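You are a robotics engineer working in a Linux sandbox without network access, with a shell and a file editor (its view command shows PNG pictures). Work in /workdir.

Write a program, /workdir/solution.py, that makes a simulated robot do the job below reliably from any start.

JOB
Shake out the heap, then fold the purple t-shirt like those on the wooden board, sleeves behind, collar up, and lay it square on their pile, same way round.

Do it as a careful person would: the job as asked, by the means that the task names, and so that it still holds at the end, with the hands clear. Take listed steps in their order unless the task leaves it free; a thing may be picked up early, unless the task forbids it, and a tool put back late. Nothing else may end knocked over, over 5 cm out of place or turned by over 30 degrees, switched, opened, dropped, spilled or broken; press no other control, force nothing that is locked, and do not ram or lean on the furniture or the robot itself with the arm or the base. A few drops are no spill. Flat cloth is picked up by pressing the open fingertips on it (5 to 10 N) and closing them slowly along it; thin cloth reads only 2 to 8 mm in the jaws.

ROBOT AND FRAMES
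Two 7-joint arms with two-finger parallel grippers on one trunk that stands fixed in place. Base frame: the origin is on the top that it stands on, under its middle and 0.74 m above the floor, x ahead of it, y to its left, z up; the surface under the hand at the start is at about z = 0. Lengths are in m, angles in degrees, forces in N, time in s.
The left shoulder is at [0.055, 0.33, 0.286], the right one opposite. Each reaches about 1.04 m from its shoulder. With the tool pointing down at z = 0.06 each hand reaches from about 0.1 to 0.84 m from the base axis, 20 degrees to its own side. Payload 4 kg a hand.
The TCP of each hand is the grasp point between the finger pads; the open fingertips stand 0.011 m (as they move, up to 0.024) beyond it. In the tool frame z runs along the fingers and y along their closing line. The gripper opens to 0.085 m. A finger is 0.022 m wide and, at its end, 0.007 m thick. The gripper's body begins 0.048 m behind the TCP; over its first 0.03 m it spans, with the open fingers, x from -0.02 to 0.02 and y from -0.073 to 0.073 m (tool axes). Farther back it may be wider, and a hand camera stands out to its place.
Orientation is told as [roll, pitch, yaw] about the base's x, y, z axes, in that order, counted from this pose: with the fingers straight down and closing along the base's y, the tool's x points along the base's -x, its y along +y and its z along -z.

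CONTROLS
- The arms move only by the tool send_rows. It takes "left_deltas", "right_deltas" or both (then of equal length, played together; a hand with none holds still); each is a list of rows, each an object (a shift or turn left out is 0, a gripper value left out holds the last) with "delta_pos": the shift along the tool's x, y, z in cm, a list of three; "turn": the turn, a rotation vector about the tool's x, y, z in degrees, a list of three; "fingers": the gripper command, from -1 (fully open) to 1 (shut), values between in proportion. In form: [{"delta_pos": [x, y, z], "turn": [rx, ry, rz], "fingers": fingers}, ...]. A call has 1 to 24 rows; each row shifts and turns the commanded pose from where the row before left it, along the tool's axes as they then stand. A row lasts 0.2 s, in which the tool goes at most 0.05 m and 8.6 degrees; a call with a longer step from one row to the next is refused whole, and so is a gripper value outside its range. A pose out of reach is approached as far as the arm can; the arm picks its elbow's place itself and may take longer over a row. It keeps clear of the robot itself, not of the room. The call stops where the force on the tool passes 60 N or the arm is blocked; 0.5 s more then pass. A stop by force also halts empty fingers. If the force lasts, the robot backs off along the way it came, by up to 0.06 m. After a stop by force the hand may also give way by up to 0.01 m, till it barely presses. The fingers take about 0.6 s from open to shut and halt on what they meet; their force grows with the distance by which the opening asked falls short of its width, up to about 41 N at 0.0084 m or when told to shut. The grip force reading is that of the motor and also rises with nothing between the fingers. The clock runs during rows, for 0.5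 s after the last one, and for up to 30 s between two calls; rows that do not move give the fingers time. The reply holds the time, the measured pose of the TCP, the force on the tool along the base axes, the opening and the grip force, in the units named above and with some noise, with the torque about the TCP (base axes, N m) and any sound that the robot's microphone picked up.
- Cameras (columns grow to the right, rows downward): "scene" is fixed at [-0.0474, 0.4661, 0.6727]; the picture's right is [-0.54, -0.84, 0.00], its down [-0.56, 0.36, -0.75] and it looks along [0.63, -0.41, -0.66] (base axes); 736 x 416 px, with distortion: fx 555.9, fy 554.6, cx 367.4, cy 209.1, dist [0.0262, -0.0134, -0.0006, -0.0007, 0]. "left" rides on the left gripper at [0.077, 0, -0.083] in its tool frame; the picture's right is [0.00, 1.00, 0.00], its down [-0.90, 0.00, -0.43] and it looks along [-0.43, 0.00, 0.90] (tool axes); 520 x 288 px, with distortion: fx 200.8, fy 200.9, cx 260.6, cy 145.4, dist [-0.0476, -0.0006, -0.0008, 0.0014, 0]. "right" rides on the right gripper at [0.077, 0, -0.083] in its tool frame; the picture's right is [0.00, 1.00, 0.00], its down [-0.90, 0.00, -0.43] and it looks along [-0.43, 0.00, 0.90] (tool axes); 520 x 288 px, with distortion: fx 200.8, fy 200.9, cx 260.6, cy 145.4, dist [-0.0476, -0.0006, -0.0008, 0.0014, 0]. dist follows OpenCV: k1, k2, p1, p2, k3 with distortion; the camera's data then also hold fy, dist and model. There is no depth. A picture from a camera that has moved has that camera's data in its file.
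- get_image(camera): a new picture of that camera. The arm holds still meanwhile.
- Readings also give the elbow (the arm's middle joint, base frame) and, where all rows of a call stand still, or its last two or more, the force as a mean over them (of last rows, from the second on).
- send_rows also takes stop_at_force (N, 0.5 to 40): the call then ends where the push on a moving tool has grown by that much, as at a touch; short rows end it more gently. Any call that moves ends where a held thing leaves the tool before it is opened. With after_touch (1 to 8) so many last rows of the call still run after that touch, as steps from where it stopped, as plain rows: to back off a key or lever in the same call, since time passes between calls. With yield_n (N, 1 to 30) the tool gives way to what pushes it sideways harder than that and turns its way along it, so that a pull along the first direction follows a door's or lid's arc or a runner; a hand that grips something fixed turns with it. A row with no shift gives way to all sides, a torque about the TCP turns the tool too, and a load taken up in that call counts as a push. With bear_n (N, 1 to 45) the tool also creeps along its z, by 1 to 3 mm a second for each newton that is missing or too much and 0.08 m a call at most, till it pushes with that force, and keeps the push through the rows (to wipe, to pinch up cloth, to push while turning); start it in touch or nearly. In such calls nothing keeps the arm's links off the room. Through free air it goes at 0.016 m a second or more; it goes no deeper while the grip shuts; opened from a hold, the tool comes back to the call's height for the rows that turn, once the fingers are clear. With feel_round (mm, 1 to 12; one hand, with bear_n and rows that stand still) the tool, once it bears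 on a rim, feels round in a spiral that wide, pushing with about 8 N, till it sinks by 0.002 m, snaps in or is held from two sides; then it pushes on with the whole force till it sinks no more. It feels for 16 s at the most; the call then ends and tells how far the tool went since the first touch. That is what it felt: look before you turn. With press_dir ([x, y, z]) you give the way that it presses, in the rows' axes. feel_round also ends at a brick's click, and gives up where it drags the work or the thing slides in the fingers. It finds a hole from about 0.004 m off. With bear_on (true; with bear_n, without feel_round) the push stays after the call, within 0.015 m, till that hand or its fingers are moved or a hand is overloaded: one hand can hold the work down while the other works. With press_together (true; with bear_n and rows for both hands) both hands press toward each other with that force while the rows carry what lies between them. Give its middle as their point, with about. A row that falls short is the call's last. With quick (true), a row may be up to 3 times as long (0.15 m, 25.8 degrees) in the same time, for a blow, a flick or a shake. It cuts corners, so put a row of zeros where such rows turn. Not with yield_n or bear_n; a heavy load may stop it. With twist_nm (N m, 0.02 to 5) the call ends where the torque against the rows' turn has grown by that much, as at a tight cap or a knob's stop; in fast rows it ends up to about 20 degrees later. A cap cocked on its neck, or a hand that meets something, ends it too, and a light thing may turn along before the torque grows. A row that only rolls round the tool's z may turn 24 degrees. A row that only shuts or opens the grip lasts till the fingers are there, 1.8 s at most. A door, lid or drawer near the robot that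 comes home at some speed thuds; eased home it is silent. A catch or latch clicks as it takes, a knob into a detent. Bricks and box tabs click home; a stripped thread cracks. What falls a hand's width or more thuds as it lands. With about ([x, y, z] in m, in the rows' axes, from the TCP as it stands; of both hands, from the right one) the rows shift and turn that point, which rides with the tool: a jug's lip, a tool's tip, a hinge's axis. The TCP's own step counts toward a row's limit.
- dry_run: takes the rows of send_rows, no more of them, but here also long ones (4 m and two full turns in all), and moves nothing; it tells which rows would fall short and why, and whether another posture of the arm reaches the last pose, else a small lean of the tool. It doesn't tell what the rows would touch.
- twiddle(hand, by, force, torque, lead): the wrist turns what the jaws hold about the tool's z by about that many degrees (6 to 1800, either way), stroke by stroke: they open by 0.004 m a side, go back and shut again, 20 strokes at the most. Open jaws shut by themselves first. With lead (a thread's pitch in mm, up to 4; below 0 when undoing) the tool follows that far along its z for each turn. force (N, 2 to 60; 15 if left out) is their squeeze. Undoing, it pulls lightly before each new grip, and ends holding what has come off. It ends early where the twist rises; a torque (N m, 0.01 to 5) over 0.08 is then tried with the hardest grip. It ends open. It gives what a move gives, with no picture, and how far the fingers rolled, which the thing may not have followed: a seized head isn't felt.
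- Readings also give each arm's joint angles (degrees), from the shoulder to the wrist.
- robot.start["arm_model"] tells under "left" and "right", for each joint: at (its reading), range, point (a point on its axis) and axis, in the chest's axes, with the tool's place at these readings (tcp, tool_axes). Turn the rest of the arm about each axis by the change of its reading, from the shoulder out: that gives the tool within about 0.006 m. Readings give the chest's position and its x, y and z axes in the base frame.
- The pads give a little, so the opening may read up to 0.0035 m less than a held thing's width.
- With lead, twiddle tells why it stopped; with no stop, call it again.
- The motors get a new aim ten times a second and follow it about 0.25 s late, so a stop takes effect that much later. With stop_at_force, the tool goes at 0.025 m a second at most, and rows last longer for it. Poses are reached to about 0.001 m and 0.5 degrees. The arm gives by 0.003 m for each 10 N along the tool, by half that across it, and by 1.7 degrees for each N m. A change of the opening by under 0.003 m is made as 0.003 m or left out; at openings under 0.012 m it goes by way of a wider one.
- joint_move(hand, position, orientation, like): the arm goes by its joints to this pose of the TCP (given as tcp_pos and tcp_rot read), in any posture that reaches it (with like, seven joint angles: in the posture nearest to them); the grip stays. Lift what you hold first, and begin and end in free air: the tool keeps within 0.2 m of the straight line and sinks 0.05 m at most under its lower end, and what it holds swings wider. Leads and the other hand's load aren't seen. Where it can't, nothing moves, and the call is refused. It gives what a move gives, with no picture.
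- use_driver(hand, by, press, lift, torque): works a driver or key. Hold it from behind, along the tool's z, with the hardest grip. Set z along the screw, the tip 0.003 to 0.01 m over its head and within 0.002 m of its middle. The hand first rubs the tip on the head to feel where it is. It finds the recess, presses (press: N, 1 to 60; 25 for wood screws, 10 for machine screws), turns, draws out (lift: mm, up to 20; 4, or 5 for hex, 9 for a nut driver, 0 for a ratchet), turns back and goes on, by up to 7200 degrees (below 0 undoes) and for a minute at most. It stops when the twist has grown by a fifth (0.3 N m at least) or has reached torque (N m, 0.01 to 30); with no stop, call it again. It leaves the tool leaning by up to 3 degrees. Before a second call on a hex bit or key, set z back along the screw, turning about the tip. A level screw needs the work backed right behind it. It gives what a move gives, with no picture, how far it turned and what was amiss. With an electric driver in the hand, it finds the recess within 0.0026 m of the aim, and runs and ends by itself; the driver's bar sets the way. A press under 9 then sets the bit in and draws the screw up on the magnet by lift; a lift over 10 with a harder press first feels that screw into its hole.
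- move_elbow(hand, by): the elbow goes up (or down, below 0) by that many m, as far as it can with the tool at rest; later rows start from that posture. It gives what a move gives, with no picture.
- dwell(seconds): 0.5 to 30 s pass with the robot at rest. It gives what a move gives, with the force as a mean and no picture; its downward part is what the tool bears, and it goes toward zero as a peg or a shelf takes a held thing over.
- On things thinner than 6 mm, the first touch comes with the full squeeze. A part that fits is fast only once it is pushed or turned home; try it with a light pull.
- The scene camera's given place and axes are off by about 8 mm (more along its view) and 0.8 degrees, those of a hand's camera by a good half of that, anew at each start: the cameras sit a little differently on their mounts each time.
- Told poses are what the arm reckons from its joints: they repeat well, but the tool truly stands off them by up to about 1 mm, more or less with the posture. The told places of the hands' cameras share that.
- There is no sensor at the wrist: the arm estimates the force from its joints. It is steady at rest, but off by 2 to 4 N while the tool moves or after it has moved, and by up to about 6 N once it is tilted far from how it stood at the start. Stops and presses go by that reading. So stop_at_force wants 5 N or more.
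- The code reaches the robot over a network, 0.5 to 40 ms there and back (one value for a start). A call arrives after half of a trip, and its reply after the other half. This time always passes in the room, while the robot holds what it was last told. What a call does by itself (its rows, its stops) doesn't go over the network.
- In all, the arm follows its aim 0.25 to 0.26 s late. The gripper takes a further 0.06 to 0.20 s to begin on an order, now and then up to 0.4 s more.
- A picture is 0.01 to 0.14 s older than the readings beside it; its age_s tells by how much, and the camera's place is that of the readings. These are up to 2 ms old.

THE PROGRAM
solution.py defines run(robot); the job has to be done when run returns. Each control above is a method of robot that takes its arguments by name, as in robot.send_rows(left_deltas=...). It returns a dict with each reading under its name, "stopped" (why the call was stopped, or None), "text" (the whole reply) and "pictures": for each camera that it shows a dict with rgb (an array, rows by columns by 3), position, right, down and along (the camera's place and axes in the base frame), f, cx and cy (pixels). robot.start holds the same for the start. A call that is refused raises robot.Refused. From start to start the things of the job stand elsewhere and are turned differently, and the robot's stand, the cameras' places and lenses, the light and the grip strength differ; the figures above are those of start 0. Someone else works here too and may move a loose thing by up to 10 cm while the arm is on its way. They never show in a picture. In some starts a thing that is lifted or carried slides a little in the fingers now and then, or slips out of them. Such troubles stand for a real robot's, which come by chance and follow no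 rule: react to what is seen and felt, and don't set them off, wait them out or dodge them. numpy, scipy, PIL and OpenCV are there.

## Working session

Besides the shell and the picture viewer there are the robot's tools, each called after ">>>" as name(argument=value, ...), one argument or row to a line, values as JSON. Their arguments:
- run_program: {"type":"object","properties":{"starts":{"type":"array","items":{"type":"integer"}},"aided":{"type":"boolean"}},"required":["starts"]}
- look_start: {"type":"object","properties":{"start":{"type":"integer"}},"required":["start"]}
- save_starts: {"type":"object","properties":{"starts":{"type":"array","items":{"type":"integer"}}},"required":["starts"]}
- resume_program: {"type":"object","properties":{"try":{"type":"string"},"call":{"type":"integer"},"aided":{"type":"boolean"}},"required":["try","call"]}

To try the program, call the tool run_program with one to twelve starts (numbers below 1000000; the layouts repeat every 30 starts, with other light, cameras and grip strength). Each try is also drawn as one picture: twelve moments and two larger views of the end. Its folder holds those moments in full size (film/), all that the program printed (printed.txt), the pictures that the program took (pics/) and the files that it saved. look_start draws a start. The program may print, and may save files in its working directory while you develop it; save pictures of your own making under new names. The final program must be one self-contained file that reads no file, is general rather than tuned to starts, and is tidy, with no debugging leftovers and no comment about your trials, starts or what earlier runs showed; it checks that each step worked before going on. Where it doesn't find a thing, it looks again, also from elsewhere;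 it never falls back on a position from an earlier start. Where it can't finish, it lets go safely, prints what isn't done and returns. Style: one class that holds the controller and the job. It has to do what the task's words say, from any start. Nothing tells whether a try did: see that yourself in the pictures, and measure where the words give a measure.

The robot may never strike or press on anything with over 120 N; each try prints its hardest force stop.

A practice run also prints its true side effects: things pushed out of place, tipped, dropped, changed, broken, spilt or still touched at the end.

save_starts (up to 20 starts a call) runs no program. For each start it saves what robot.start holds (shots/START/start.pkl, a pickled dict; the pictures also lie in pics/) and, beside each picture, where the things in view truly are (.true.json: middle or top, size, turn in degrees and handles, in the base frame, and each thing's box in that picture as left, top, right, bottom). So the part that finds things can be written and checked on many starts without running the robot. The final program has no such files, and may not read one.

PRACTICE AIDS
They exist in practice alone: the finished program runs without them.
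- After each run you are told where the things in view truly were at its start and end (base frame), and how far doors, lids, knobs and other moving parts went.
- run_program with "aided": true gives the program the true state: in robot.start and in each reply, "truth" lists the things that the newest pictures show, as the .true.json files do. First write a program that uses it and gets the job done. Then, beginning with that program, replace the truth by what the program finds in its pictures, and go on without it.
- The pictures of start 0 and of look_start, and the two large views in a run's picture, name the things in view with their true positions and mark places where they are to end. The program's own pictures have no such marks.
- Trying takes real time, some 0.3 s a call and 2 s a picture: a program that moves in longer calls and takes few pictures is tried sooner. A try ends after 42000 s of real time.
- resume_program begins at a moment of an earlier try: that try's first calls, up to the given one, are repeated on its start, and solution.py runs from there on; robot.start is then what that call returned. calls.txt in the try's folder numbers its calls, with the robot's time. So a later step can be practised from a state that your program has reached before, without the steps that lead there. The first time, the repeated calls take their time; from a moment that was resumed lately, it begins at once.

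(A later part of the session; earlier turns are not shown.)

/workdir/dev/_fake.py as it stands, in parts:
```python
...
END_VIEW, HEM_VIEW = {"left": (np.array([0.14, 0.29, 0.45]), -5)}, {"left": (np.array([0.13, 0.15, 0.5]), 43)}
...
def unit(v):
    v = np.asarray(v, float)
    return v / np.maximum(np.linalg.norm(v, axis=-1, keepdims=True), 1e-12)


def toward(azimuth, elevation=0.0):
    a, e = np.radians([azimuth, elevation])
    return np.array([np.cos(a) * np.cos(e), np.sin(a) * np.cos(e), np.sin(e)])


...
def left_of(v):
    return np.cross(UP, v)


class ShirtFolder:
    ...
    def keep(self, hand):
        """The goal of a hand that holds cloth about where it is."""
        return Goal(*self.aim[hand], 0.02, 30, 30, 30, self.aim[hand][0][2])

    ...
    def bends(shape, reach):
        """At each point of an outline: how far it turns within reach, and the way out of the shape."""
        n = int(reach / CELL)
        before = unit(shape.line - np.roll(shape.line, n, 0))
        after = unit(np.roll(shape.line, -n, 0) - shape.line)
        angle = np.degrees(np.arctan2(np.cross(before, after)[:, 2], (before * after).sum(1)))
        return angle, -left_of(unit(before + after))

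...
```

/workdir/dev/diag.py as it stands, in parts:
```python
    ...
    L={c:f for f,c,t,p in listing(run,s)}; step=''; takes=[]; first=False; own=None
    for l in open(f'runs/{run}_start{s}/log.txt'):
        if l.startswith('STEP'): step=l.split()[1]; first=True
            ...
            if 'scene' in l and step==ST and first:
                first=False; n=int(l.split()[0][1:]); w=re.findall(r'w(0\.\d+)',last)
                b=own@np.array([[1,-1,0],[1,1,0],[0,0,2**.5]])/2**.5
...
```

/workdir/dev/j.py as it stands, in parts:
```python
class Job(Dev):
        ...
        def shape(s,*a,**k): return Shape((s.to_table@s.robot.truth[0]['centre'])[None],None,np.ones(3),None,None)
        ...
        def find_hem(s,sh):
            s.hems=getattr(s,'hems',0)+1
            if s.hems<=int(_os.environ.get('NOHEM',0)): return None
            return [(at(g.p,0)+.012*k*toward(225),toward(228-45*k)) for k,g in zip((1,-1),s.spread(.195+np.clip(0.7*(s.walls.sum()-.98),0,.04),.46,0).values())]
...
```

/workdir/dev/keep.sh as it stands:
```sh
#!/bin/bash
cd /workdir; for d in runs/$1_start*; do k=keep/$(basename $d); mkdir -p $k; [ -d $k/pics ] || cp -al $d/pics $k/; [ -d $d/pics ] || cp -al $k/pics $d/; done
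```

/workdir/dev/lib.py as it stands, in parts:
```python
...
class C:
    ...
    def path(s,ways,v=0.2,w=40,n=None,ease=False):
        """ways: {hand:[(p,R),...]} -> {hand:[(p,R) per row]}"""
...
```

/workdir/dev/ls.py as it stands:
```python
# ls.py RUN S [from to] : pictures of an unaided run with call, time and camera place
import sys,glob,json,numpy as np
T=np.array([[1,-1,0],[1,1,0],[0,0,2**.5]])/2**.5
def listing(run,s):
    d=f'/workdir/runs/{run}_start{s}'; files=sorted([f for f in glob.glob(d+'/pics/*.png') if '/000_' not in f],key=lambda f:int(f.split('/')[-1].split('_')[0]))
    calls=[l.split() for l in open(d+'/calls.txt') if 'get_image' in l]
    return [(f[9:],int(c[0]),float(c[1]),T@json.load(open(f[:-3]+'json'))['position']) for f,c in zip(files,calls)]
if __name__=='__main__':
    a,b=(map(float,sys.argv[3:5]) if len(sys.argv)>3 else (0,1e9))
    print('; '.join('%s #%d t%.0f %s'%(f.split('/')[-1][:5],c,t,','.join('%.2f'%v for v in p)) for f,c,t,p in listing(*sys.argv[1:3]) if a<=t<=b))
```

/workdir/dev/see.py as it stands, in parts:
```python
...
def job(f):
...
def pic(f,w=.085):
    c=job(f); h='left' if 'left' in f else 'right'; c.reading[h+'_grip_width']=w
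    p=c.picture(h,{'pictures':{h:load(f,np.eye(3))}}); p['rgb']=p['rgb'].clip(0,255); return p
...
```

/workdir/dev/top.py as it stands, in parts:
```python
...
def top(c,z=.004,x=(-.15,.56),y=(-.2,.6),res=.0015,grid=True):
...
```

View /workdir/pics/t.png

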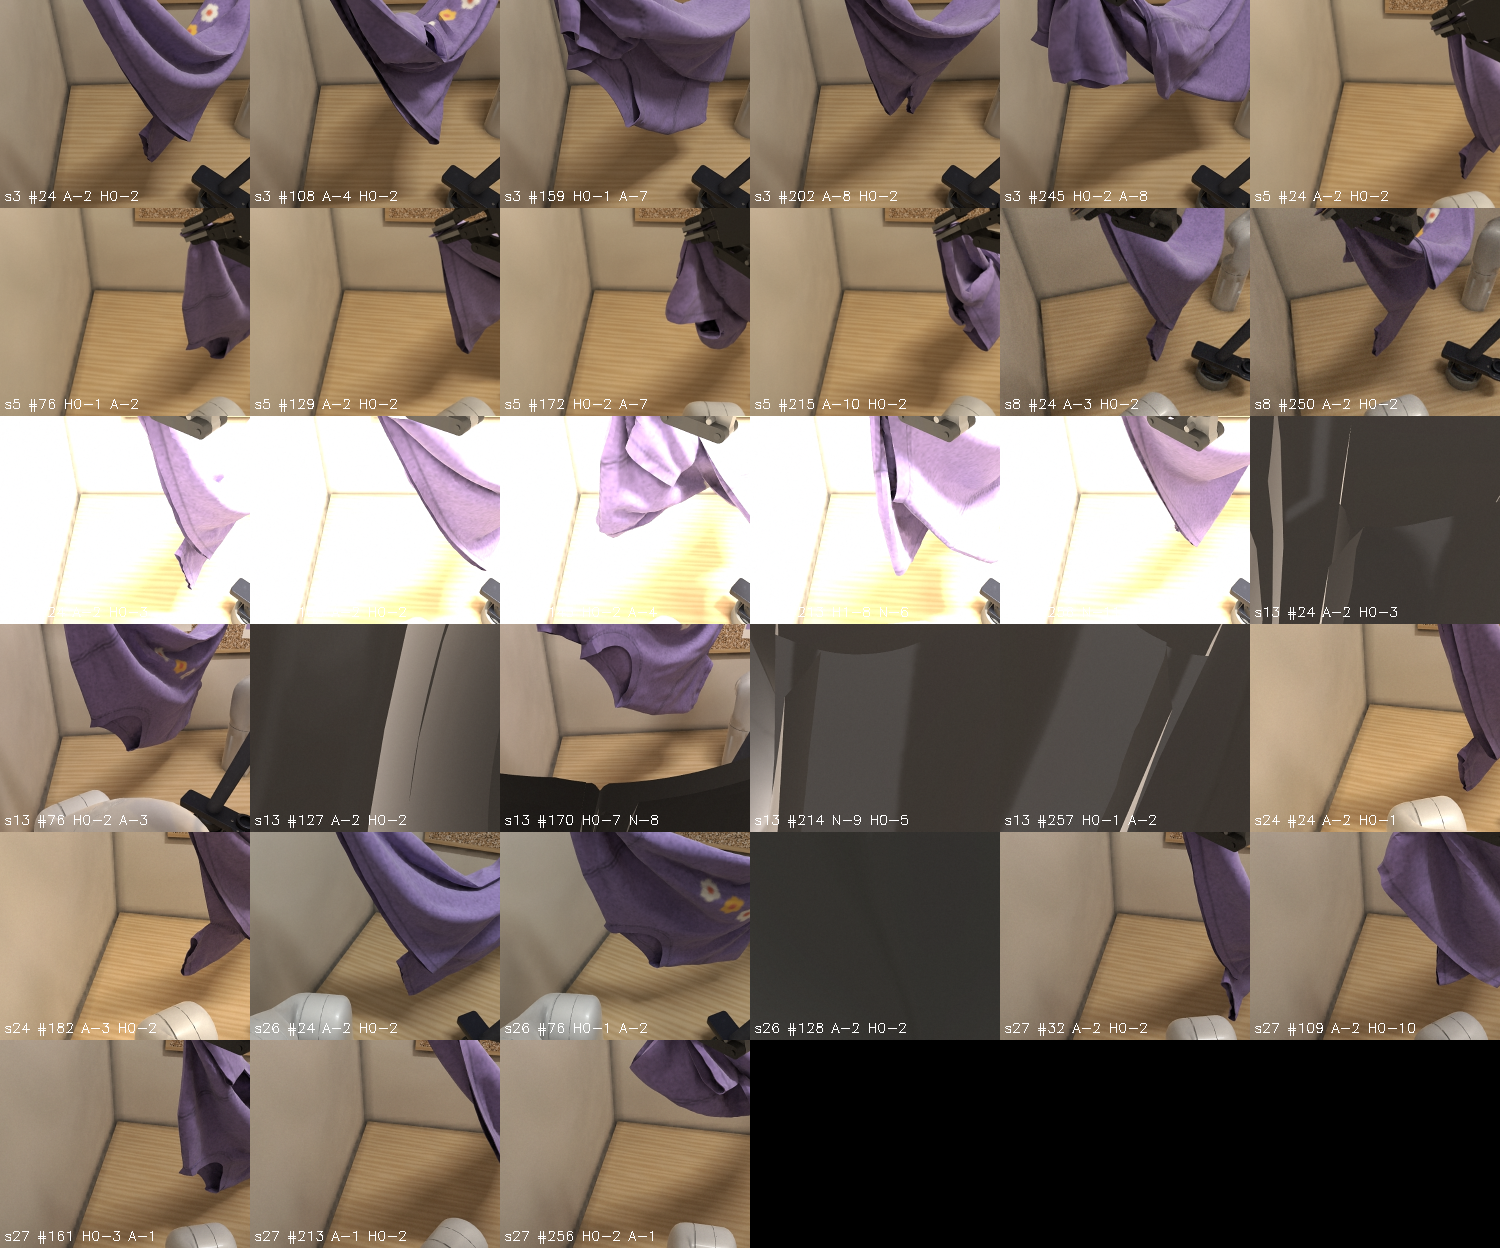

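```bash
cd /workdir && cat > dev/hang2.py <<'E'
# hang2.py RUN S.. : depths below the hand (cm) of H0,H1,A,B,N after each shake
import sys,re,numpy as np
run=sys.argv[1]
for s in sys.argv[2:]:
    step=''; first=False; out=[]; tk=''
    for l in open(f'runs/{run}_start{s}/log.txt'):
        if l.startswith('STEP'): step=l.split()[1]; first=True
        if l.startswith('#') and ' send ' in l: last=l
        if ' own ' in l:
            own=np.array(eval(l[l.index('[['):l.index(']]')+2])+[[float(x) for x in l[l.index('neck [')+6:l.rindex(']')].split()]])
            if 'scene' in l and first and step[:3] in ('tip','aga','dia','ab'):
                first=False; P=[np.array([float(x) for x in m.split()]) for m in re.findall(r' [lr]\[([^\]]*)\]',last)]; w=[float(x) for x in re.findall(r'w(0\.\d+)',last)]
                z=max(p[2] for p,x in zip(P,w) if x<.02) if min(w)<.02 else 0
                out.append('%s%s[%s] %s'%(step[:5],l.split()[0],tk,' '.join('%d'%(100*(z-p[2])) for p in own))); tk=''
        if l.startswith('TAKE'):
            d=eval(l[5:])
            if len(d)==1:
                (h,(p,r)),=d.items(); g=np.linalg.norm(own-p,axis=1); i=g.argmin(); tk='%s%.0f'%(['H0-','H1-','A-','B-','N-'][i],g[i]*100)
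    print('s'+s,' | '.join(out).replace('| tip','\n     tip'))
E
python3 dev/hang2.py 033 3 5 8 10 13 21 24 26 27 29
```

```text
s3 tip#13[A-2] 71 49 1 61 26 | diag#24[H0-2] 1 39 1 51 32 | ab#36[B-2] 54 52 1 1 18 
     tip#97[A-4] 73 53 1 58 23 | diag#108[H0-2] 1 38 1 13 20 | ab#120[H1-2] 45 0 2 61 26 | again#130[] 78 57 1 63 29 
     tip#148[H0-1] -1 44 78 55 70 | diag#159[A-7] 0 39 5 46 20 | again#173[] -1 44 78 54 70 
     tip#191[A-8] 78 59 7 56 19 | diag#202[H0-2] 0 37 5 45 17 | again#216[] 79 60 7 56 18 
     tip#234[H0-2] -1 45 80 50 70 | diag#245[A-8] 0 40 10 27 12 | ab#257[B-2] 0 45 63 1 36 | again#268[] 1 42 75 52 67
s5 tip#13[A-2] 71 49 0 61 26 | diag#24[H0-2] 1 39 0 51 31 | ab#36[B-2] 54 51 0 1 19 | again#47[] 79 56 0 68 32 
     tip#65[H0-1] 0 39 75 50 66 | diag#76[A-2] 1 36 1 48 35 | ab#88[N-10] 1 35 42 22 10 | again#100[] 1 36 71 46 62 
     tip#118[A-2] 71 57 1 43 4 | diag#129[H0-2] 0 41 2 35 4 | again#143[] 71 63 19 43 5 
     tip#161[H0-2] 0 43 78 56 72 | diag#172[A-7] 0 40 11 45 14 | again#186[] 0 43 78 56 72 
     tip#204[A-10] 75 60 8 50 12 | diag#215[H0-2] 1 32 5 29 8 | ab#227[H1-2] 44 2 8 50 12
s8 tip#13[A-3] 71 50 0 61 27 | diag#24[H0-2] 1 39 1 51 31 | ab#36[B-1] 54 51 1 0 18 | again#127[A-15] 29 43 48 29 34 
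     tip#163[B-14] 15 22 25 21 18 | again#171[] 16 23 26 23 20 | again#184[] 17 24 27 25 20 
     tip#201[A-8] 28 44 49 19 33 | again#209[] 28 45 50 19 33 | again#222[] 29 46 51 20 34 
     tip#239[A-2] 78 54 0 71 37 | diag#250[H0-2] 1 20 1 51 36 | ab#262[B-2] 54 53 1 1 20
s10 tip#13[A-2] 71 49 1 61 27 | diag#24[H0-3] 1 40 1 50 32 | ab#36[B-2] 54 52 0 1 19 
     tip#89[A-2] 72 51 -1 59 24 | diag#100[H0-2] 0 40 0 15 23 | again#114[] 73 51 -1 59 24 
     tip#132[H0-2] -1 45 80 56 71 | diag#143[A-4] 0 38 2 27 14 | ab#155[B-2] 0 45 63 1 37 
     tip#194[H1-8] 30 4 46 62 54 | again#202[] 30 4 47 61 55 | diag#213[N-6] 32 8 37 27 6 | again#227[] 28 4 49 60 56 
     tip#245[N-11] 58 75 57 6 20 | diag#256[H1-2] 41 0 46 8 22 | again#270[] 57 76 57 6 20
s13 tip#13[A-2] 70 49 0 60 25 | diag#24[H0-3] 0 38 1 48 30 | ab#36[B-1] 49 51 1 0 19 | again#47[] 79 56 0 66 32 
     tip#65[H0-2] 0 40 76 51 68 | diag#76[A-3] 1 35 1 47 35 | ab#88[N-8] 1 35 36 22 4 | again#98[] 0 35 71 46 63 
     tip#116[A-2] 80 56 0 70 35 | diag#127[H0-2] 0 25 1 32 18 | again#141[] 81 57 0 71 35 
     tip#159[H0-7] 5 40 75 45 60 | diag#170[N-8] 4 37 8 40 20 | again#185[] 4 45 74 45 61 
     tip#203[N-9] 76 59 6 58 22 | diag#214[H0-5] 3 32 5 47 21 | again#228[] 75 59 6 59 22 
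     tip#246[H0-1] -1 42 78 55 70 | diag#257[A-2] 1 37 1 52 35 | ab#269[N-7] 1 42 42 27 5
s21 tip#13[A-2] 73 50 0 62 28 | diag#24[H0-2] 1 38 1 52 33 | ab#36[B-1] 54 53 0 1 19 | again#127[A-11] 23 38 44 26 26 | again#154[H0-17] 16 30 36 18 23 | again#167[] 18 29 36 20 25 
     tip#185[B-3] 10 9 41 0 33 | again#193[] 13 10 41 0 34 | again#206[] 15 11 41 1 34 
     tip#224[A-11] 76 59 9 56 18 | diag#235[H0-2] 2 40 10 18 17 | again#249[] 77 59 9 56 17
s24 tip#13[A-2] 71 49 0 61 26 | diag#24[H0-1] 1 38 1 51 31 | ab#36[B-1] 53 51 1 1 19 | again#127[A-18] 29 46 49 28 35 
     tip#171[A-3] 77 53 1 70 36 | diag#182[H0-2] 1 37 1 48 35 | ab#194[B-1] 45 48 1 1 20
s26 tip#13[A-2] 71 49 0 61 26 | diag#24[H0-2] 1 38 1 52 31 | ab#36[B-2] 54 51 1 1 19 | again#47[] 79 56 0 68 33 
     tip#65[H0-1] 0 37 71 48 63 | diag#76[A-2] 1 36 1 49 35 | ab#88[N-7] 1 38 41 22 4 | again#99[] 1 37 72 48 63 
     tip#117[A-2] 79 56 0 70 36 | diag#128[H0-2] 1 38 1 52 35 | ab#140[B-2] 55 53 1 1 20
s27 tip#13[A-2] 72 50 0 62 28 | again#21[] 73 51 0 62 28 | diag#32[H0-2] 1 40 0 50 32 | ab#44[B-2] 54 52 0 1 19 
     tip#98[A-2] 72 51 -2 58 23 | diag#109[H0-10] 9 42 0 36 26 | ab#121[B-3] 24 14 0 53 28 | again#132[] 72 51 -2 58 24 
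     tip#150[H0-3] -1 42 79 54 70 | diag#161[A-1] 0 29 1 51 35 | ab#173[N-2] 0 37 37 30 1 | again#184[] -1 41 80 55 70 
     tip#202[A-1] 79 56 0 51 13 | diag#213[H0-2] 1 36 1 45 15 | again#227[] 79 55 0 54 16 
     tip#245[H0-2] -1 43 79 55 70 | diag#256[A-1] 0 25 1 17 0 | ab#268[B-15] 0 11 29 47 45
s29 tip#13[A-3] 71 49 1 61 26 | diag#24[H0-2] 1 41 1 51 31 | ab#36[B-2] 54 51 1 0 18 | again#127[A-15] 37 47 46 32 33 
     tip#162[N-26] 21 34 38 18 23 | again#170[] 21 34 38 19 22 | again#183[] 22 35 39 21 24 
     tip#201[H1-1] 43 -1 1 68 32 | again#209[] 44 0 2 68 32 | diag#220[B-3] 12 1 2 1 17 | again#234[] 44 -1 1 70 34 
     tip#252[B-2] 56 79 71 0 38 | diag#263[H1-4] 40 3 39 1 33 | ab#275[A-2] 55 55 1 1 21
```

```bash
cd /workdir; RES=.0012 python3 dev/fin.py 033 2 8 20 21 24 26 29
```

```text
s2   360x285 max TBLR   1   7   8  -6 | med   3  -1   3  -6 | size   8   1 | uneven   6  11   4   2 | mid,crease,ang [-0.   0.  -0.1] worst 0.74@7
s8   361x286 max TBLR   2  -7  -4   5 | med   2 -15  -5  -4 | size  -5   2 | uneven   5  13   4  10 | mid,crease,ang [-0.2  0.2  0.1] worst 0.84@7
s8   361x286 max TBLR   1  -9  -6  13 | med   4 -15  -6  13 | size  -7   7 | uneven   5  10   8   3 | mid,crease,ang [0.2 0.  0.4] worst 0.79@4
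s20  360x285 max TBLR   5  -9   0  16 | med   5 -16  -2  10 | size  -4  16 | uneven   7  10   7   6 | mid,crease,ang [0.6 0.8 0. ] worst 0.77@11
s21  360x285 max TBLR  11  -6   3  -8 | med  11 -12   6  -8 | size   5  -5 | uneven   9  10   9   6 | mid,crease,ang [-0.1  0.  -0.5] worst 0.65@7
s24  359x286 max TBLR   4   2   5 -10 | med   4  -3   8 -10 | size   6  -5 | uneven   5   9   7   5 | mid,crease,ang [-0.6  1.1  0. ] worst 1.11@11
s24  361x287 max TBLR   1   2   2  -5 | med   0  -3   4  -7 | size   3  -3 | uneven   9   9   3   8 | mid,crease,ang [-0.8  0.   0.1] worst 0.75@10
s26  359x287 max TBLR  15  -8  -1  -2 | med  12 -13  -1  -1 | size   7  -3 | uneven  10   9   7   6 | mid,crease,ang [-0.2  0.   0.1] worst 0.67@0
s29  361x286 max TBLR  -7  -3 -10   4 | med  -7  -8 -10   5 | size -10  -6 | uneven  16   9   5   2 | mid,crease,ang [-0.1  1.6 -0.4] worst 1.56@11
```

View /workdir/pics/t.png

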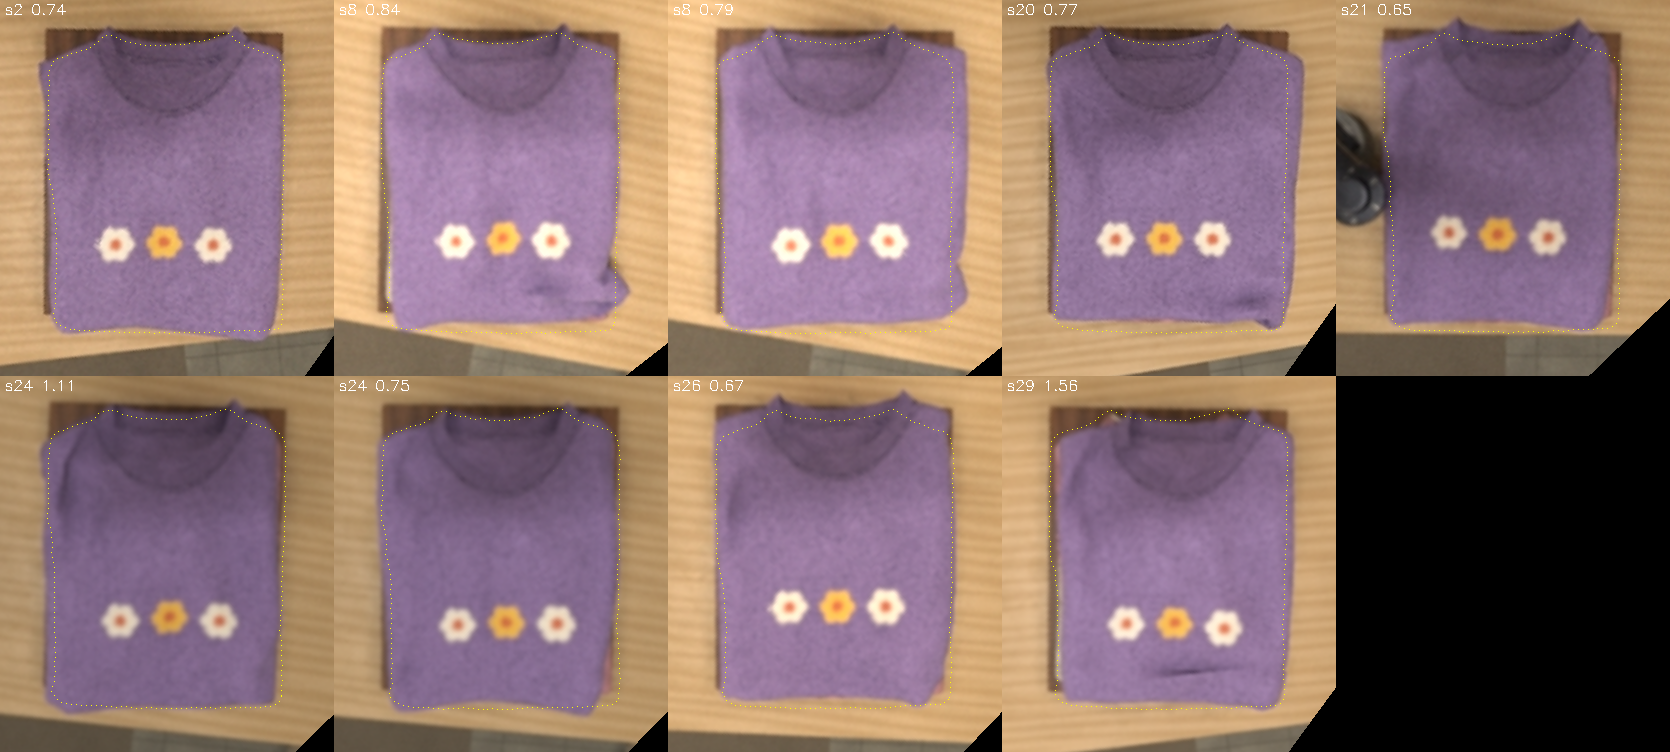

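```bash
cd /workdir
cat dev/see.py dev/insp.py | head -90; ls keep | tr '\n' ' '
```

```text
# see.py png[+png]... : draw outline + features (calibrated, fused) -> pics/t.png
import sys,os; sys.path.insert(0,'/workdir/dev')
from top import *
import glob,pickle,types
src=''.join(open(f).read() for f in sorted(glob.glob('/workdir/src/[0-8]*.py'))); exec(src,g); globals().update(g)
WALLS={0:(.495,.585),7:(.495,.585),11:(.495,.585),18:(.495,.585),1:(.495,.685),6:(.495,.685),12:(.495,.685),5:(.545,.635),10:(.545,.535),15:(.545,.535),14:(.545,.485)}
for k in (2,3,4,13): WALLS[k]=(.545,.435)
for k in (8,9,16,17,19): WALLS[k]=(.495,.485)
WALLS.update({20:(.545,.435),21:(.545,.735),22:(.545,.485),23:(.495,.435),24:(.545,.535),25:(.495,.685),26:(.495,.485),27:(.495,.585),28:(.545,.435),29:(.545,.485)})
_J={}
def job(f):
    n=int([x for x in f.split('/') if 'start' in x or x.isdigit()][0].split('start')[-1]); d=os.path.dirname(f)
    if d not in _J:
        c=_J[d]=ShirtFolder.__new__(ShirtFolder); c.to_table=np.eye(3); c.gains=dict.fromkeys(HANDS,1.); pics={h:load(f'{d}/000_{h}.png',np.eye(3)) for h in HANDS}
        c.robot=types.SimpleNamespace(start={'pictures':pics}); c.reading={h+'_grip_width':.085 for h in HANDS}
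        def pose(h):
            p=pics[h]; R=frame(p['along'],-p['down'])@frame(CAMERA_ALONG,CAMERA_UP).T; return p['position']-R@CAMERA_PLACE,R
        c.pose=pose; c.mount_errors={h:c.mount_error(h) for h in HANDS}; c.free={h:c.free_pixels(h) for h in HANDS}
        if n%30 in WALLS: c.walls=np.array(WALLS[n%30])
        else: c.walls=c.find_corner()[1]
        c.to_table=T; c.gains={h:c.white_balance(h) for h in HANDS}
    return _J[d]
def pic(f,w=.085):
    c=job(f); h='left' if 'left' in f else 'right'; c.reading[h+'_grip_width']=w
    p=c.picture(h,{'pictures':{h:load(f,np.eye(3))}}); p['rgb']=p['rgb'].clip(0,255); return p
if __name__=='__main__':
    kw=dict(x=(-.15,.56),y=(-.2,.6),res=.002); kw.update(eval('dict(%s)'%os.environ.get('K',''))); n=int(os.environ.get('C',4)); ims=[]
    fs=sys.argv[1:]; k=int(os.environ.get('F',1)); w=float(os.environ.get('W',.085))
    for i in range(0,len(fs),k):
        f=fs[i]; c=job(f); ps=[pic(x,w) for x in fs[i:i+k]]; im=top(ps[0],**kw)
        s=c.shape(ps) if 'z' not in kw else c.shape(ps,purple,kw['z'],PILE_SIDE)
        px=lambda q:(int((q[0]-kw['x'][0])/kw['res']),int((kw['y'][1]-q[1])/kw['res']))
        txt=f.split('/')[-3][4:].replace('start','s')+' '+f.split('/')[-1][:-4]
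        if s:
            for q,ok in zip(s.line[::3],s.plain[::3]): cv2.circle(im,px(q),0,(0,255,0) if ok else (255,0,0))
            for q,o in c.find_hem(s) or []: cv2.line(im,px(q),px(q+o*.03),(255,0,0),2)
            r=c.find_print(s,X)
            if r: cv2.line(im,px(r[0]-.15*r[1]),px(r[0]+.24*r[1]),(255,255,0)); txt+=' a%.1f'%azimuth(r[1])
        if '/000_' not in f and os.path.exists(os.path.dirname(f)+'/../log.txt'):
            files=[x for x in sorted(glob.glob(os.path.dirname(f)+'/*.png')) if '/000_' not in x]; ls=[l for l in open(os.path.dirname(f)+'/../log.txt') if ' pic ' in l]
            l=ls[files.index(f)]
            if 'own' in l:
                for j,q in enumerate(eval(l[l.index('[['):l.index(']]')+2])): cv2.circle(im,px(q),3,(255,255,0) if j<2 else (0,255,255),-1 if q[2]<.03 else 1)
        cv2.putText(im,txt,(30,im.shape[0]-6),0,.45,(255,255,255)); ims.append(im)
    ims+=[ims[0]*0]*(-len(ims)%min(n,len(ims)))
    Image.fromarray(np.vstack([np.hstack(ims[i:i+n]) for i in range(0,len(ims),n)])).save('/workdir/pics/t.png')
# insp.py RUN S... : prototype of the final check on kept pictures
import sys,os,re; sys.path.insert(0,'/workdir/dev')
from see import *
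def shots(run,s):
    if not os.path.exists(f'runs/{run}_start{s}/log.txt'):
        from ls import listing
        out=[]; pf=None
        for f,c,t,p in listing(run,s):
            if 'right' in f and p[1]<-.1 and p[2]>.45:
                q=pic(f)
                if pink(q).sum()>9000: pf=f; fresh=True
                elif pf and fresh: out.append((pf,f)); fresh=False
        return out
    files=[f for f in sorted(glob.glob(f'runs/{run}_start{s}/pics/*.png')) if '/000_' not in f]; step=''; last=None; pf=None; out=[]; done=set()
    for l in open(f'runs/{run}_start{s}/log.txt'):
        if l.startswith('STEP'): step=l.split()[1]; fresh=True
        if re.match(r'#\d+ pic',l) and files:
            last=files.pop(0)
            if step==os.environ.get('ST','look') and 'right' in last and pf and fresh: out.append((pf,last)); fresh=False
        if l.startswith('PILE'): pf=last
    return out
if __name__=='__main__':
  run=sys.argv[1]; ims=[]; res=.0015; n=int(os.environ.get('C',5))
  for s in sys.argv[2:]:
    for pf,f in shots(run,s):
        c=job(f); ps=c.shape([pic(pf)],pink,PILE_TOP-.012,PILE_SIDE); pile=c.measure_packet(ps); p=pic(f); z0=PILE_TOP+.012
        sh=c.shape([p],purple,z0,PILE_SIDE); F=frame(UP,pile.up)
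        u=(sh.line-pile.middle)@pile.up; z=PILE_TOP+np.interp(u,[-.18,.18],[.024,.004]); cam=p['position']
        line=((cam+(sh.line-cam)*((z-cam[2])/(z0-cam[2]))[:,None]-pile.middle)@F)[:,:2]; ref=((ps.line-pile.middle)@F)[:,:2]
        lo,hi=line.min(0)-ref.min(0),line.max(0)-ref.max(0)
        fit=(ref-ref.mean(0))/ref.std(0)*line.std(0)+line.mean(0)
        far=lambda a,b:max(KDTree(a).query(b)[0].max(),KDTree(b).query(a)[0].max())
        a,b=np.meshgrid(np.arange(.2,-.2,-res),np.arange(.22,-.23,-res))
        P=at(pile.middle,z0)+a[...,None]*F[:,1]+b[...,None]*F[:,0]
        im=np.nan_to_num(sample(p,p['rgb'],P)).astype(np.uint8).copy()
        L=np.log(cv2.GaussianBlur(im.astype(np.float32).sum(2),(0,0),1.5)+10)
        bh=cv2.morphologyEx(L,cv2.MORPH_BLACKHAT,cv2.getStructuringElement(cv2.MORPH_ELLIPSE,(13,13)))
        ch=c.find_print(sh,pile.up); o=(ch[0]-pile.middle)@F
        ok=(abs(a-o[1])<.118)&(b-o[0]>-.075)&(b-o[0]<.2)&~((abs(a-o[1])<.1)&(abs(b-o[0])<.04))&~((abs(a-o[1])<.1)&(b-o[0]>.135))
        area=[((bh>t)&ok).sum()*res**2*1e4 for t in (.08,.12,.16)]
        print('s%s pile %.0fx%.0f'%(s,pile.length*1e3,pile.width*1e3),'bot,rgt',(-1e3*lo).round(),'top,lft',(1e3*hi).round(),'size',(1e3*(hi-lo)).round(),'far %.0f fit %.0f'%(1e3*far(line,ref),1e3*far(line,fit)),'crease',np.round(area,1),'print',(1e3*o[:2]).round())
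        im[(bh>.12)&ok]=(255,0,0)
        for q in ref[::3]: cv2.circle(im,(int((.2-q[1])/res),int((.22-q[0])/res)),0,(255,255,0))
        for q in line[::2]: cv2.circle(im,(int((.2-q[1])/res),int((.22-q[0])/res)),0,(0,255,0))
023_start33 023_start36 023_start37 023_start38 023_start39 023_start41 023_start42 023_start43 023_start45 023_start47 023_start48 023_start49 025_start60 025_start61 025_start62 025_start63 025_start64 025_start65 025_start66 025_start68 025_start69 025_start70 025_start74 025_start76 026_start101 026_start103 026_start106 026_start107 026_start90 026_start91 026_start92 026_start94 026_start95 026_start96 026_start97 026_start98 028_start123 028_start129 028_start20 028_start21 028_start22 028_start23 028_start24 028_start25 028_start26 028_start27 028_start28 028_start29 033_start10 033_start13 033_start2 033_start20 033_start21 033_start24 033_start26 033_start27 033_start29 033_start3 033_start5 033_start8 
```

```bash
cd /workdir && cat > dev/hems.py <<'E'
import sys,os; sys.path.insert(0,'/workdir/dev')
from see import *
from ls import listing
rows=[]; ims=[]; kw=dict(x=(-.1,.56),y=(-.15,.56),res=.004)
for d in sorted(glob.glob('keep/*')):
    run,s=d[5:].split('_start'); os.system(f'dev/keep.sh {run}') if not os.path.isdir(f'runs/{run}_start{s}/pics') else 0
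    last=-99
    for f,n,t,p in listing(run,s):
        if 'left' in f and np.linalg.norm(p-HEM_VIEW['left'][0])<.045 and t-last>12:
            last=t; c=job(f); q=pic(f); sh=c.shape([q])
            if not sh: continue
            angle,outward=c.bends(sh,.04)
            a,b=((sh.line@toward(w)+angle/4000).argmax() for w in (183,272))
            k=(b-a)%len(angle)+1; e=np.roll(sh.line,-a,0)[:k]-sh.line[a]; dv=e@left_of(unit(e[-1]))
            ok=bool(c.find_hem(sh)); r=(np.linalg.norm(e[-1]),dv.max(),dv.min(),np.roll(angle,-a)[:k].min(),np.roll(c.bends(sh,.02)[0],-a)[:k].min(),angle[a],angle[b])
            if t<115: rows.append(r)
            if (t>115 and ok) or (t<115 and (not ok or r[3]<-22)):
                print(run,s,'t%.0f'%t,ok,np.round(r[:3],3),np.round(r[3:])); im=top(q,grid=False,**kw); cv2.putText(im,'%s s%s t%.0f'%(run,s,t),(2,170),0,.4,(255,255,255)); ims.append(im)
np.set_printoptions(precision=3,suppress=True); print(len(rows)); print(np.percentile(rows,[0,5,50,95,100],axis=0))
n=8; ims+=[ims[0]*0]*(-len(ims)%min(n,len(ims)))
Image.fromarray(np.vstack([np.hstack(ims[i:i+n]) for i in range(0,len(ims),n)])).save('/workdir/pics/t.png')
E
time python3 dev/hems.py
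```

```text
023 33 t329 True [ 0.466  0.    -0.024] [-6. -8. 92. 70.]
023 37 t356 True [ 0.471  0.    -0.015] [-2. -5. 78. 73.]
023 38 t420 True [ 0.486  0.    -0.032] [ -9. -11.  76.  60.]
023 39 t73 True [ 0.435  0.015 -0.007] [-24. -32.  71.  48.]
023 39 t307 True [ 0.45   0.009 -0.008] [-23. -28.  71.  65.]
023 41 t322 True [ 0.463  0.    -0.022] [-5. -9. 82. 67.]
023 48 t342 True [ 0.474  0.    -0.019] [-2. -6. 72. 74.]
023 49 t80 True [ 0.462  0.    -0.024] [-24. -28.  66.  72.]
025 63 t78 True [ 0.452  0.    -0.011] [-26. -40.  70.  76.]
025 68 t82 True [ 0.466  0.002 -0.02 ] [-25. -37.  78.  81.]
025 76 t77 True [ 0.455  0.    -0.015] [-32. -45.  70.  59.]
026 101 t547 True [ 0.472  0.    -0.014] [-2. -7. 76. 73.]
026 103 t363 True [ 0.47   0.    -0.044] [-20. -25.  83.  41.]
026 106 t76 True [ 0.459  0.    -0.024] [-31. -46.  70.  76.]
026 106 t360 True [ 0.473  0.    -0.055] [ -7. -11.  56.  64.]
026 106 t381 True [ 0.474  0.    -0.055] [-11.  -9.  58.  64.]
026 107 t362 True [ 0.459  0.    -0.027] [-17. -19.  84.  83.]
026 90 t469 True [ 0.47   0.038 -0.022] [-31. -27.  55.  65.]
026 94 t76 True [ 0.464  0.008 -0.012] [-24. -32.  91.  74.]
026 94 t375 True [ 0.457  0.    -0.015] [ -4. -11.  89.  75.]
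026 94 t601 True [ 0.449  0.001 -0.019] [-13. -12.  87.  75.]
026 96 t354 True [ 0.459  0.    -0.031] [-24. -35.  48.  72.]
026 98 t358 True [ 0.476  0.    -0.034] [-16. -32.  83.  49.]
026 98 t381 True [ 0.474  0.    -0.031] [-16. -33.  80.  49.]
028 123 t650 True [ 0.461  0.    -0.018] [-6. -7. 74. 67.]
028 20 t137 True [ 0.434  0.007 -0.039] [-50. -41.  57.  74.]
028 20 t683 True [ 0.431  0.    -0.025] [ -6. -10.  71.  45.]
028 20 t703 True [ 0.431  0.    -0.025] [ -8. -13.  73.  45.]
028 23 t462 True [ 0.459  0.    -0.017] [ -6. -12.  80.  70.]
033 10 t355 True [ 0.479  0.064 -0.023] [-83. -72.  52.  73.]
033 13 t92 True [ 0.46   0.    -0.023] [-24. -23.  79.  67.]
033 13 t598 True [ 0.491  0.045 -0.003] [-84. -74.  47.  76.]
033 2 t106 True [ 0.461  0.    -0.025] [-25. -34.  86.  86.]
033 24 t468 True [ 0.455  0.    -0.029] [-3. -6. 87. 73.]
033 24 t504 True [ 0.455  0.    -0.029] [-3. -6. 86. 73.]
033 26 t312 True [ 0.441  0.    -0.012] [-12. -24.  45.  58.]
033 27 t618 True [ 0.411  0.023 -0.036] [-77. -84.  62.  85.]
033 29 t618 True [ 0.445  0.    -0.028] [-3. -7. 57. 83.]
033 3 t90 True [ 0.449  0.01  -0.008] [-29. -31.  90.  81.]
033 5 t516 True [ 0.478  0.06  -0.003] [-66. -82.  65.  71.]
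033 8 t604 True [ 0.459  0.004 -0.01 ] [-18. -18.  89.  79.]
58
[[  0.435   0.     -0.046 -32.401 -46.348  55.814  48.176]
 [  0.444   0.     -0.038 -26.239 -37.121  62.02   53.168]
 [  0.461   0.     -0.022  -3.924  -6.472  75.613  70.065]
 [  0.472   0.008  -0.011  -1.071  -3.29   86.973  83.681]
 [  0.476   0.015  -0.007  -0.825  -3.136  91.158  90.976]]
real	0m37.622s
user	0m34.316s
sys	0m3.732s
```

View /workdir/pics/t.png

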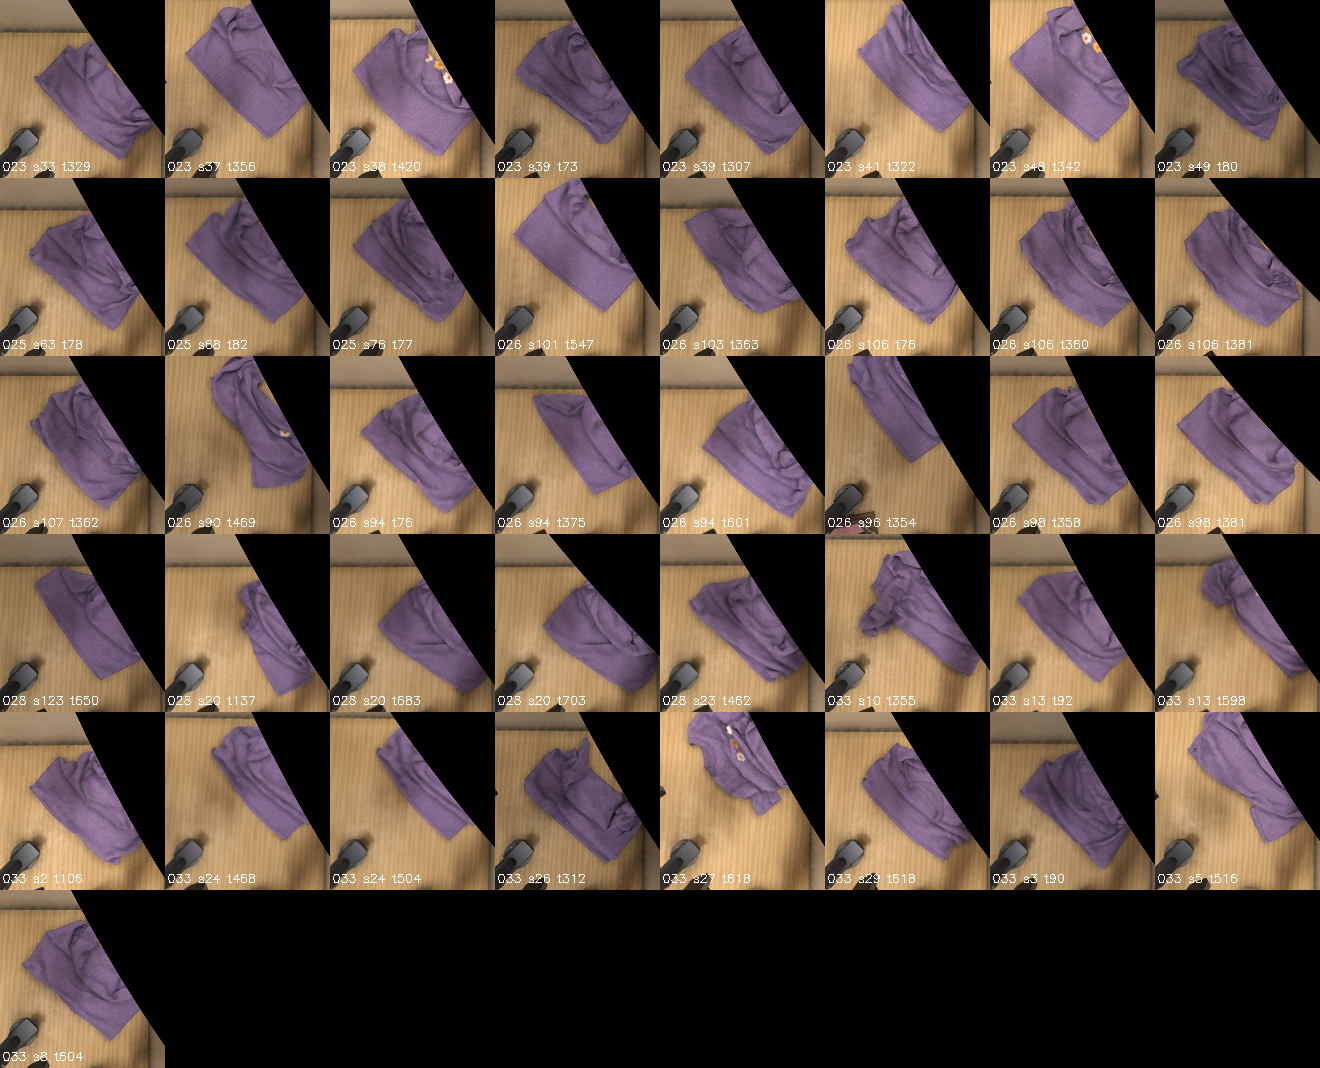

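```bash
cd /workdir && python3 - <<'E'
import glob,re
for f in sorted(glob.glob('runs/0[23][356]_start*/log.txt')):
    L=open(f).read().split('\n'); out=[]
    for i,l in enumerate(L):
        if l.startswith('HALF'):
            S=[x for x in L[i:i+14] if ' send ' in x][1:3]
            out.append(' > '.join(','.join(re.findall(r'Fz(\S+ w\S+)',x)) for x in S))
    print(f[5:-8],' | '.join(out[:1]))
E
grep -n "" runs/033_start3/calls.txt | sed -n '76,79p' | cut -c1-400; python3 dev/ls.py 033 3 120 215; RES=.002 python3 dev/fin.py 028 23
```

```text
023_start33 10.6 w0.0084,9.8 w0.0084 > -0.2 w0.0076,1.1 w0.0076
023_start36 12.1 w0.0108,6.2 w0.0075 > -2.6 w0.01,-1.1 w0.0072
023_start37 10.2 w0.0088,5.8 w0.0092 > 0.6 w0.0083,-4.7 w0.0088
023_start38 8.5 w0.0095,9.8 w0.0067 > -2.1 w0.0073,-2.1 w0.0065
023_start39 12.0 w0.0129,8.8 w0.0071 > -0.4 w0.0069,-1.5 w0.0069
023_start41 10.7 w0.0092,6.4 w0.0076 > -1.5 w0.0079,-2.7 w0.0073
023_start42 10.2 w0.0093,5.0 w0.008 > -0.7 w0.009,-4.2 w0.007
023_start43 12.7 w0.0079,4.6 w0.0097 > -2.7 w0.0076,-0.9 w0.0065
023_start45 10.3 w0.0072,4.0 w0.0072 > -2.6 w0.0068,-0.7 w0.0068
023_start47 13.6 w0.0075,5.2 w0.0071 > -1.8 w0.0071,-1.7 w0.0071
023_start48 10.9 w0.0075,5.6 w0.0067 > -1.3 w0.0075,-2.9 w0.0067
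023_start49 8.8 w0.0076,7.2 w0.0187 > -2.5 w0.0072,0.0 w0.0065
025_start60 11.0 w0.0068,6.2 w0.0068 > -0.8 w0.0064,-1.5 w0.0068
025_start61 8.5 w0.0076,6.8 w0.0079 > 0.0 w0.0072,1.1 w0.0072
025_start62 12.0 w0.0063,9.7 w0.0084 > -1.5 w0.0063,-1.4 w0.008
025_start63 10.9 w0.0081,6.7 w0.0081 > -2.6 w0.0078,-0.5 w0.0078
025_start64 14.5 w0.0083,6.7 w0.008 > -1.5 w0.0071,-1.3 w0.008
025_start65 1.5 w0.0749,-3.5 w0.0752 > 11.2 w0.0087,5.3 w0.0072
025_start66 10.1 w0.0127,5.4 w0.0076 > -0.6 w0.0076,-1.7 w0.0073
025_start68 13.4 w0.008,9.1 w0.0066 > 0.1 w0.0073,-1.4 w0.0063
025_start69 13.2 w0.0081,7.0 w0.0065 > -2.7 w0.0076,-1.2 w0.0059
025_start70 8.5 w0.0067,8.2 w0.0073 > -2.2 w0.0067,-0.2 w0.0073
025_start74 8.2 w0.0076,6.9 w0.006 > -0.8 w0.0072,-0.2 w0.0056
025_start76 9.9 w0.0088,8.3 w0.0085 > -1.4 w0.0079,-0.4 w0.0072
026_start101 9.7 w0.0079,5.0 w0.0063 > -0.8 w0.0076,-1.3 w0.0059
026_start103 8.2 w0.0065,6.8 w0.0072 > -2.8 w0.0065,0.0 w0.0068
026_start106 8.3 w0.0099,5.2 w0.0171 > 0.6 w0.0068,-2.5 w0.0065
026_start107 7.9 w0.0077,6.2 w0.0084 > -1.9 w0.0071,-0.8 w0.0081
026_start90 13.2 w0.0068,6.6 w0.0068 > -1.0 w0.0064,-1.0 w0.0064
026_start91 9.5 w0.0077,5.6 w0.0072 > 0.2 w0.0072,-0.3 w0.0067
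026_start92 0.4 w0.0851,-1.9 w0.0851 > 1.3 w0.0851,-0.8 w0.0851
026_start94 8.9 w0.0068,6.5 w0.0084 > -0.8 w0.0065,-1.5 w0.0072
026_start95 0.6 w0.0851,-0.5 w0.0851 > -0.6 w0.0851,-1.7 w0.0851
026_start96 16.6 w0.0101,8.0 w0.0076 > -0.2 w0.0095,-0.6 w0.0073
026_start97 10.2 w0.0065,4.0 w0.0085 > -1.0 w0.0065,0.5 w0.0079
026_start98 11.2 w0.0101,7.6 w0.0063 > -0.5 w0.0088,-2.5 w0.0061
033_start10 0.2 w0.0847,1.0 w0.0851
033_start13 
033_start2 7.1 w0.0072,8.9 w0.0072 > -1.6 w0.0069,-0.2 w0.0069
033_start20 10.5 w0.0073,10.9 w0.0076 > -0.5 w0.0067,0.4 w0.0073
033_start21 11.1 w0.0073,3.6 w0.0063 > -1.6 w0.0073,-0.7 w0.0059
033_start24 10.2 w0.0088,7.1 w0.0065 > -1.3 w0.0082,0.8 w0.0061
033_start26 12.8 w0.0077,8.6 w0.0068 > 0.2 w0.0077,-1.2 w0.0065
033_start27 -1.5 w0.0851,-0.1 w0.0851 > -1.0 w0.0851,0.0 w0.0851
033_start29 8.0 w0.0076,4.5 w0.0072 > -1.2 w0.0068,-2.3 w0.0068
033_start3 8.3 w0.0092,9.9 w0.0292 > 5.5 w0.0248,8.6 w0.0248
033_start5 
033_start8 9.2 w0.0127,3.5 w0.0084 > -2.3 w0.0067,-1.0 w0.0072
76:76 181.2 s send_rows
77:77 184.1 s send_rows
78:78 187.0 s send_rows
79:79 188.1 s send_rows
065_s #54 t122 -0.34,0.24,0.71; 067_s #56 t126 -0.34,0.24,0.71; 072_l #60 t133 0.35,0.14,0.38; 079_s #65 t150 -0.34,0.24,0.71; 082_s #68 t157 -0.34,0.24,0.71; 087_r #72 t166 -0.02,-0.49,0.56; 089_l #74 t170 0.27,0.14,0.53; 103_l #86 t201 0.15,0.31,0.55; 104_r #87 t201 0.30,0.08,0.55; 108_r #90 t209 0.27,0.15,0.55
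s23  363x286 max TBLR  -8  -6   2   1 | med  -8  -8   2   2 | size -14   3 | uneven   7   6   6   9 | mid,crease,ang [ 0.4  1.9 -0.2] worst 1.90@11
s23  363x288 max TBLR  -7   9   5  12 | med  -7   0   5  12 | size   2  17 | uneven   9   9   4   9 | mid,crease,ang [0.4 0.  0.1] worst 0.77@5
```

```bash
cd /workdir && RES=.001 python3 dev/fin.py 028 23 >/dev/null && cp pics/t.png /tmp/a.png && RES=.001 python3 dev/fin.py 033 29 8 > /dev/null && cp pics/t.png /tmp/b.png && python3 - <<'E'
from PIL import Image; import numpy as np,glob
a=np.array(Image.open('/tmp/a.png'))[:,:400]; b=np.array(Image.open('/tmp/b.png'))[:,:800]
top=np.hstack([a,b]); fs=['runs/033_start3/pics/072_left.png','runs/033_start3/pics/089_left.png']
bot=np.hstack([np.array(Image.open(f).convert('RGB').resize((600,332))) for f in fs])
Image.fromarray(np.vstack([top,bot])).save('pics/t.png')
E
ls runs/033_start8/film runs/033_start8
```

```text
runs/033_start8:
calls.txt
film
film.png
log.txt
pics
printed.txt
solution.py

runs/033_start8/film:
00_0s.png
01_50s.png
02_118s.png
03_178s.png
04_282s.png
05_380s.png
06_464s.png
07_511s.png
08_550s.png
09_599s.png
10_665s.png
11_757s.png
```

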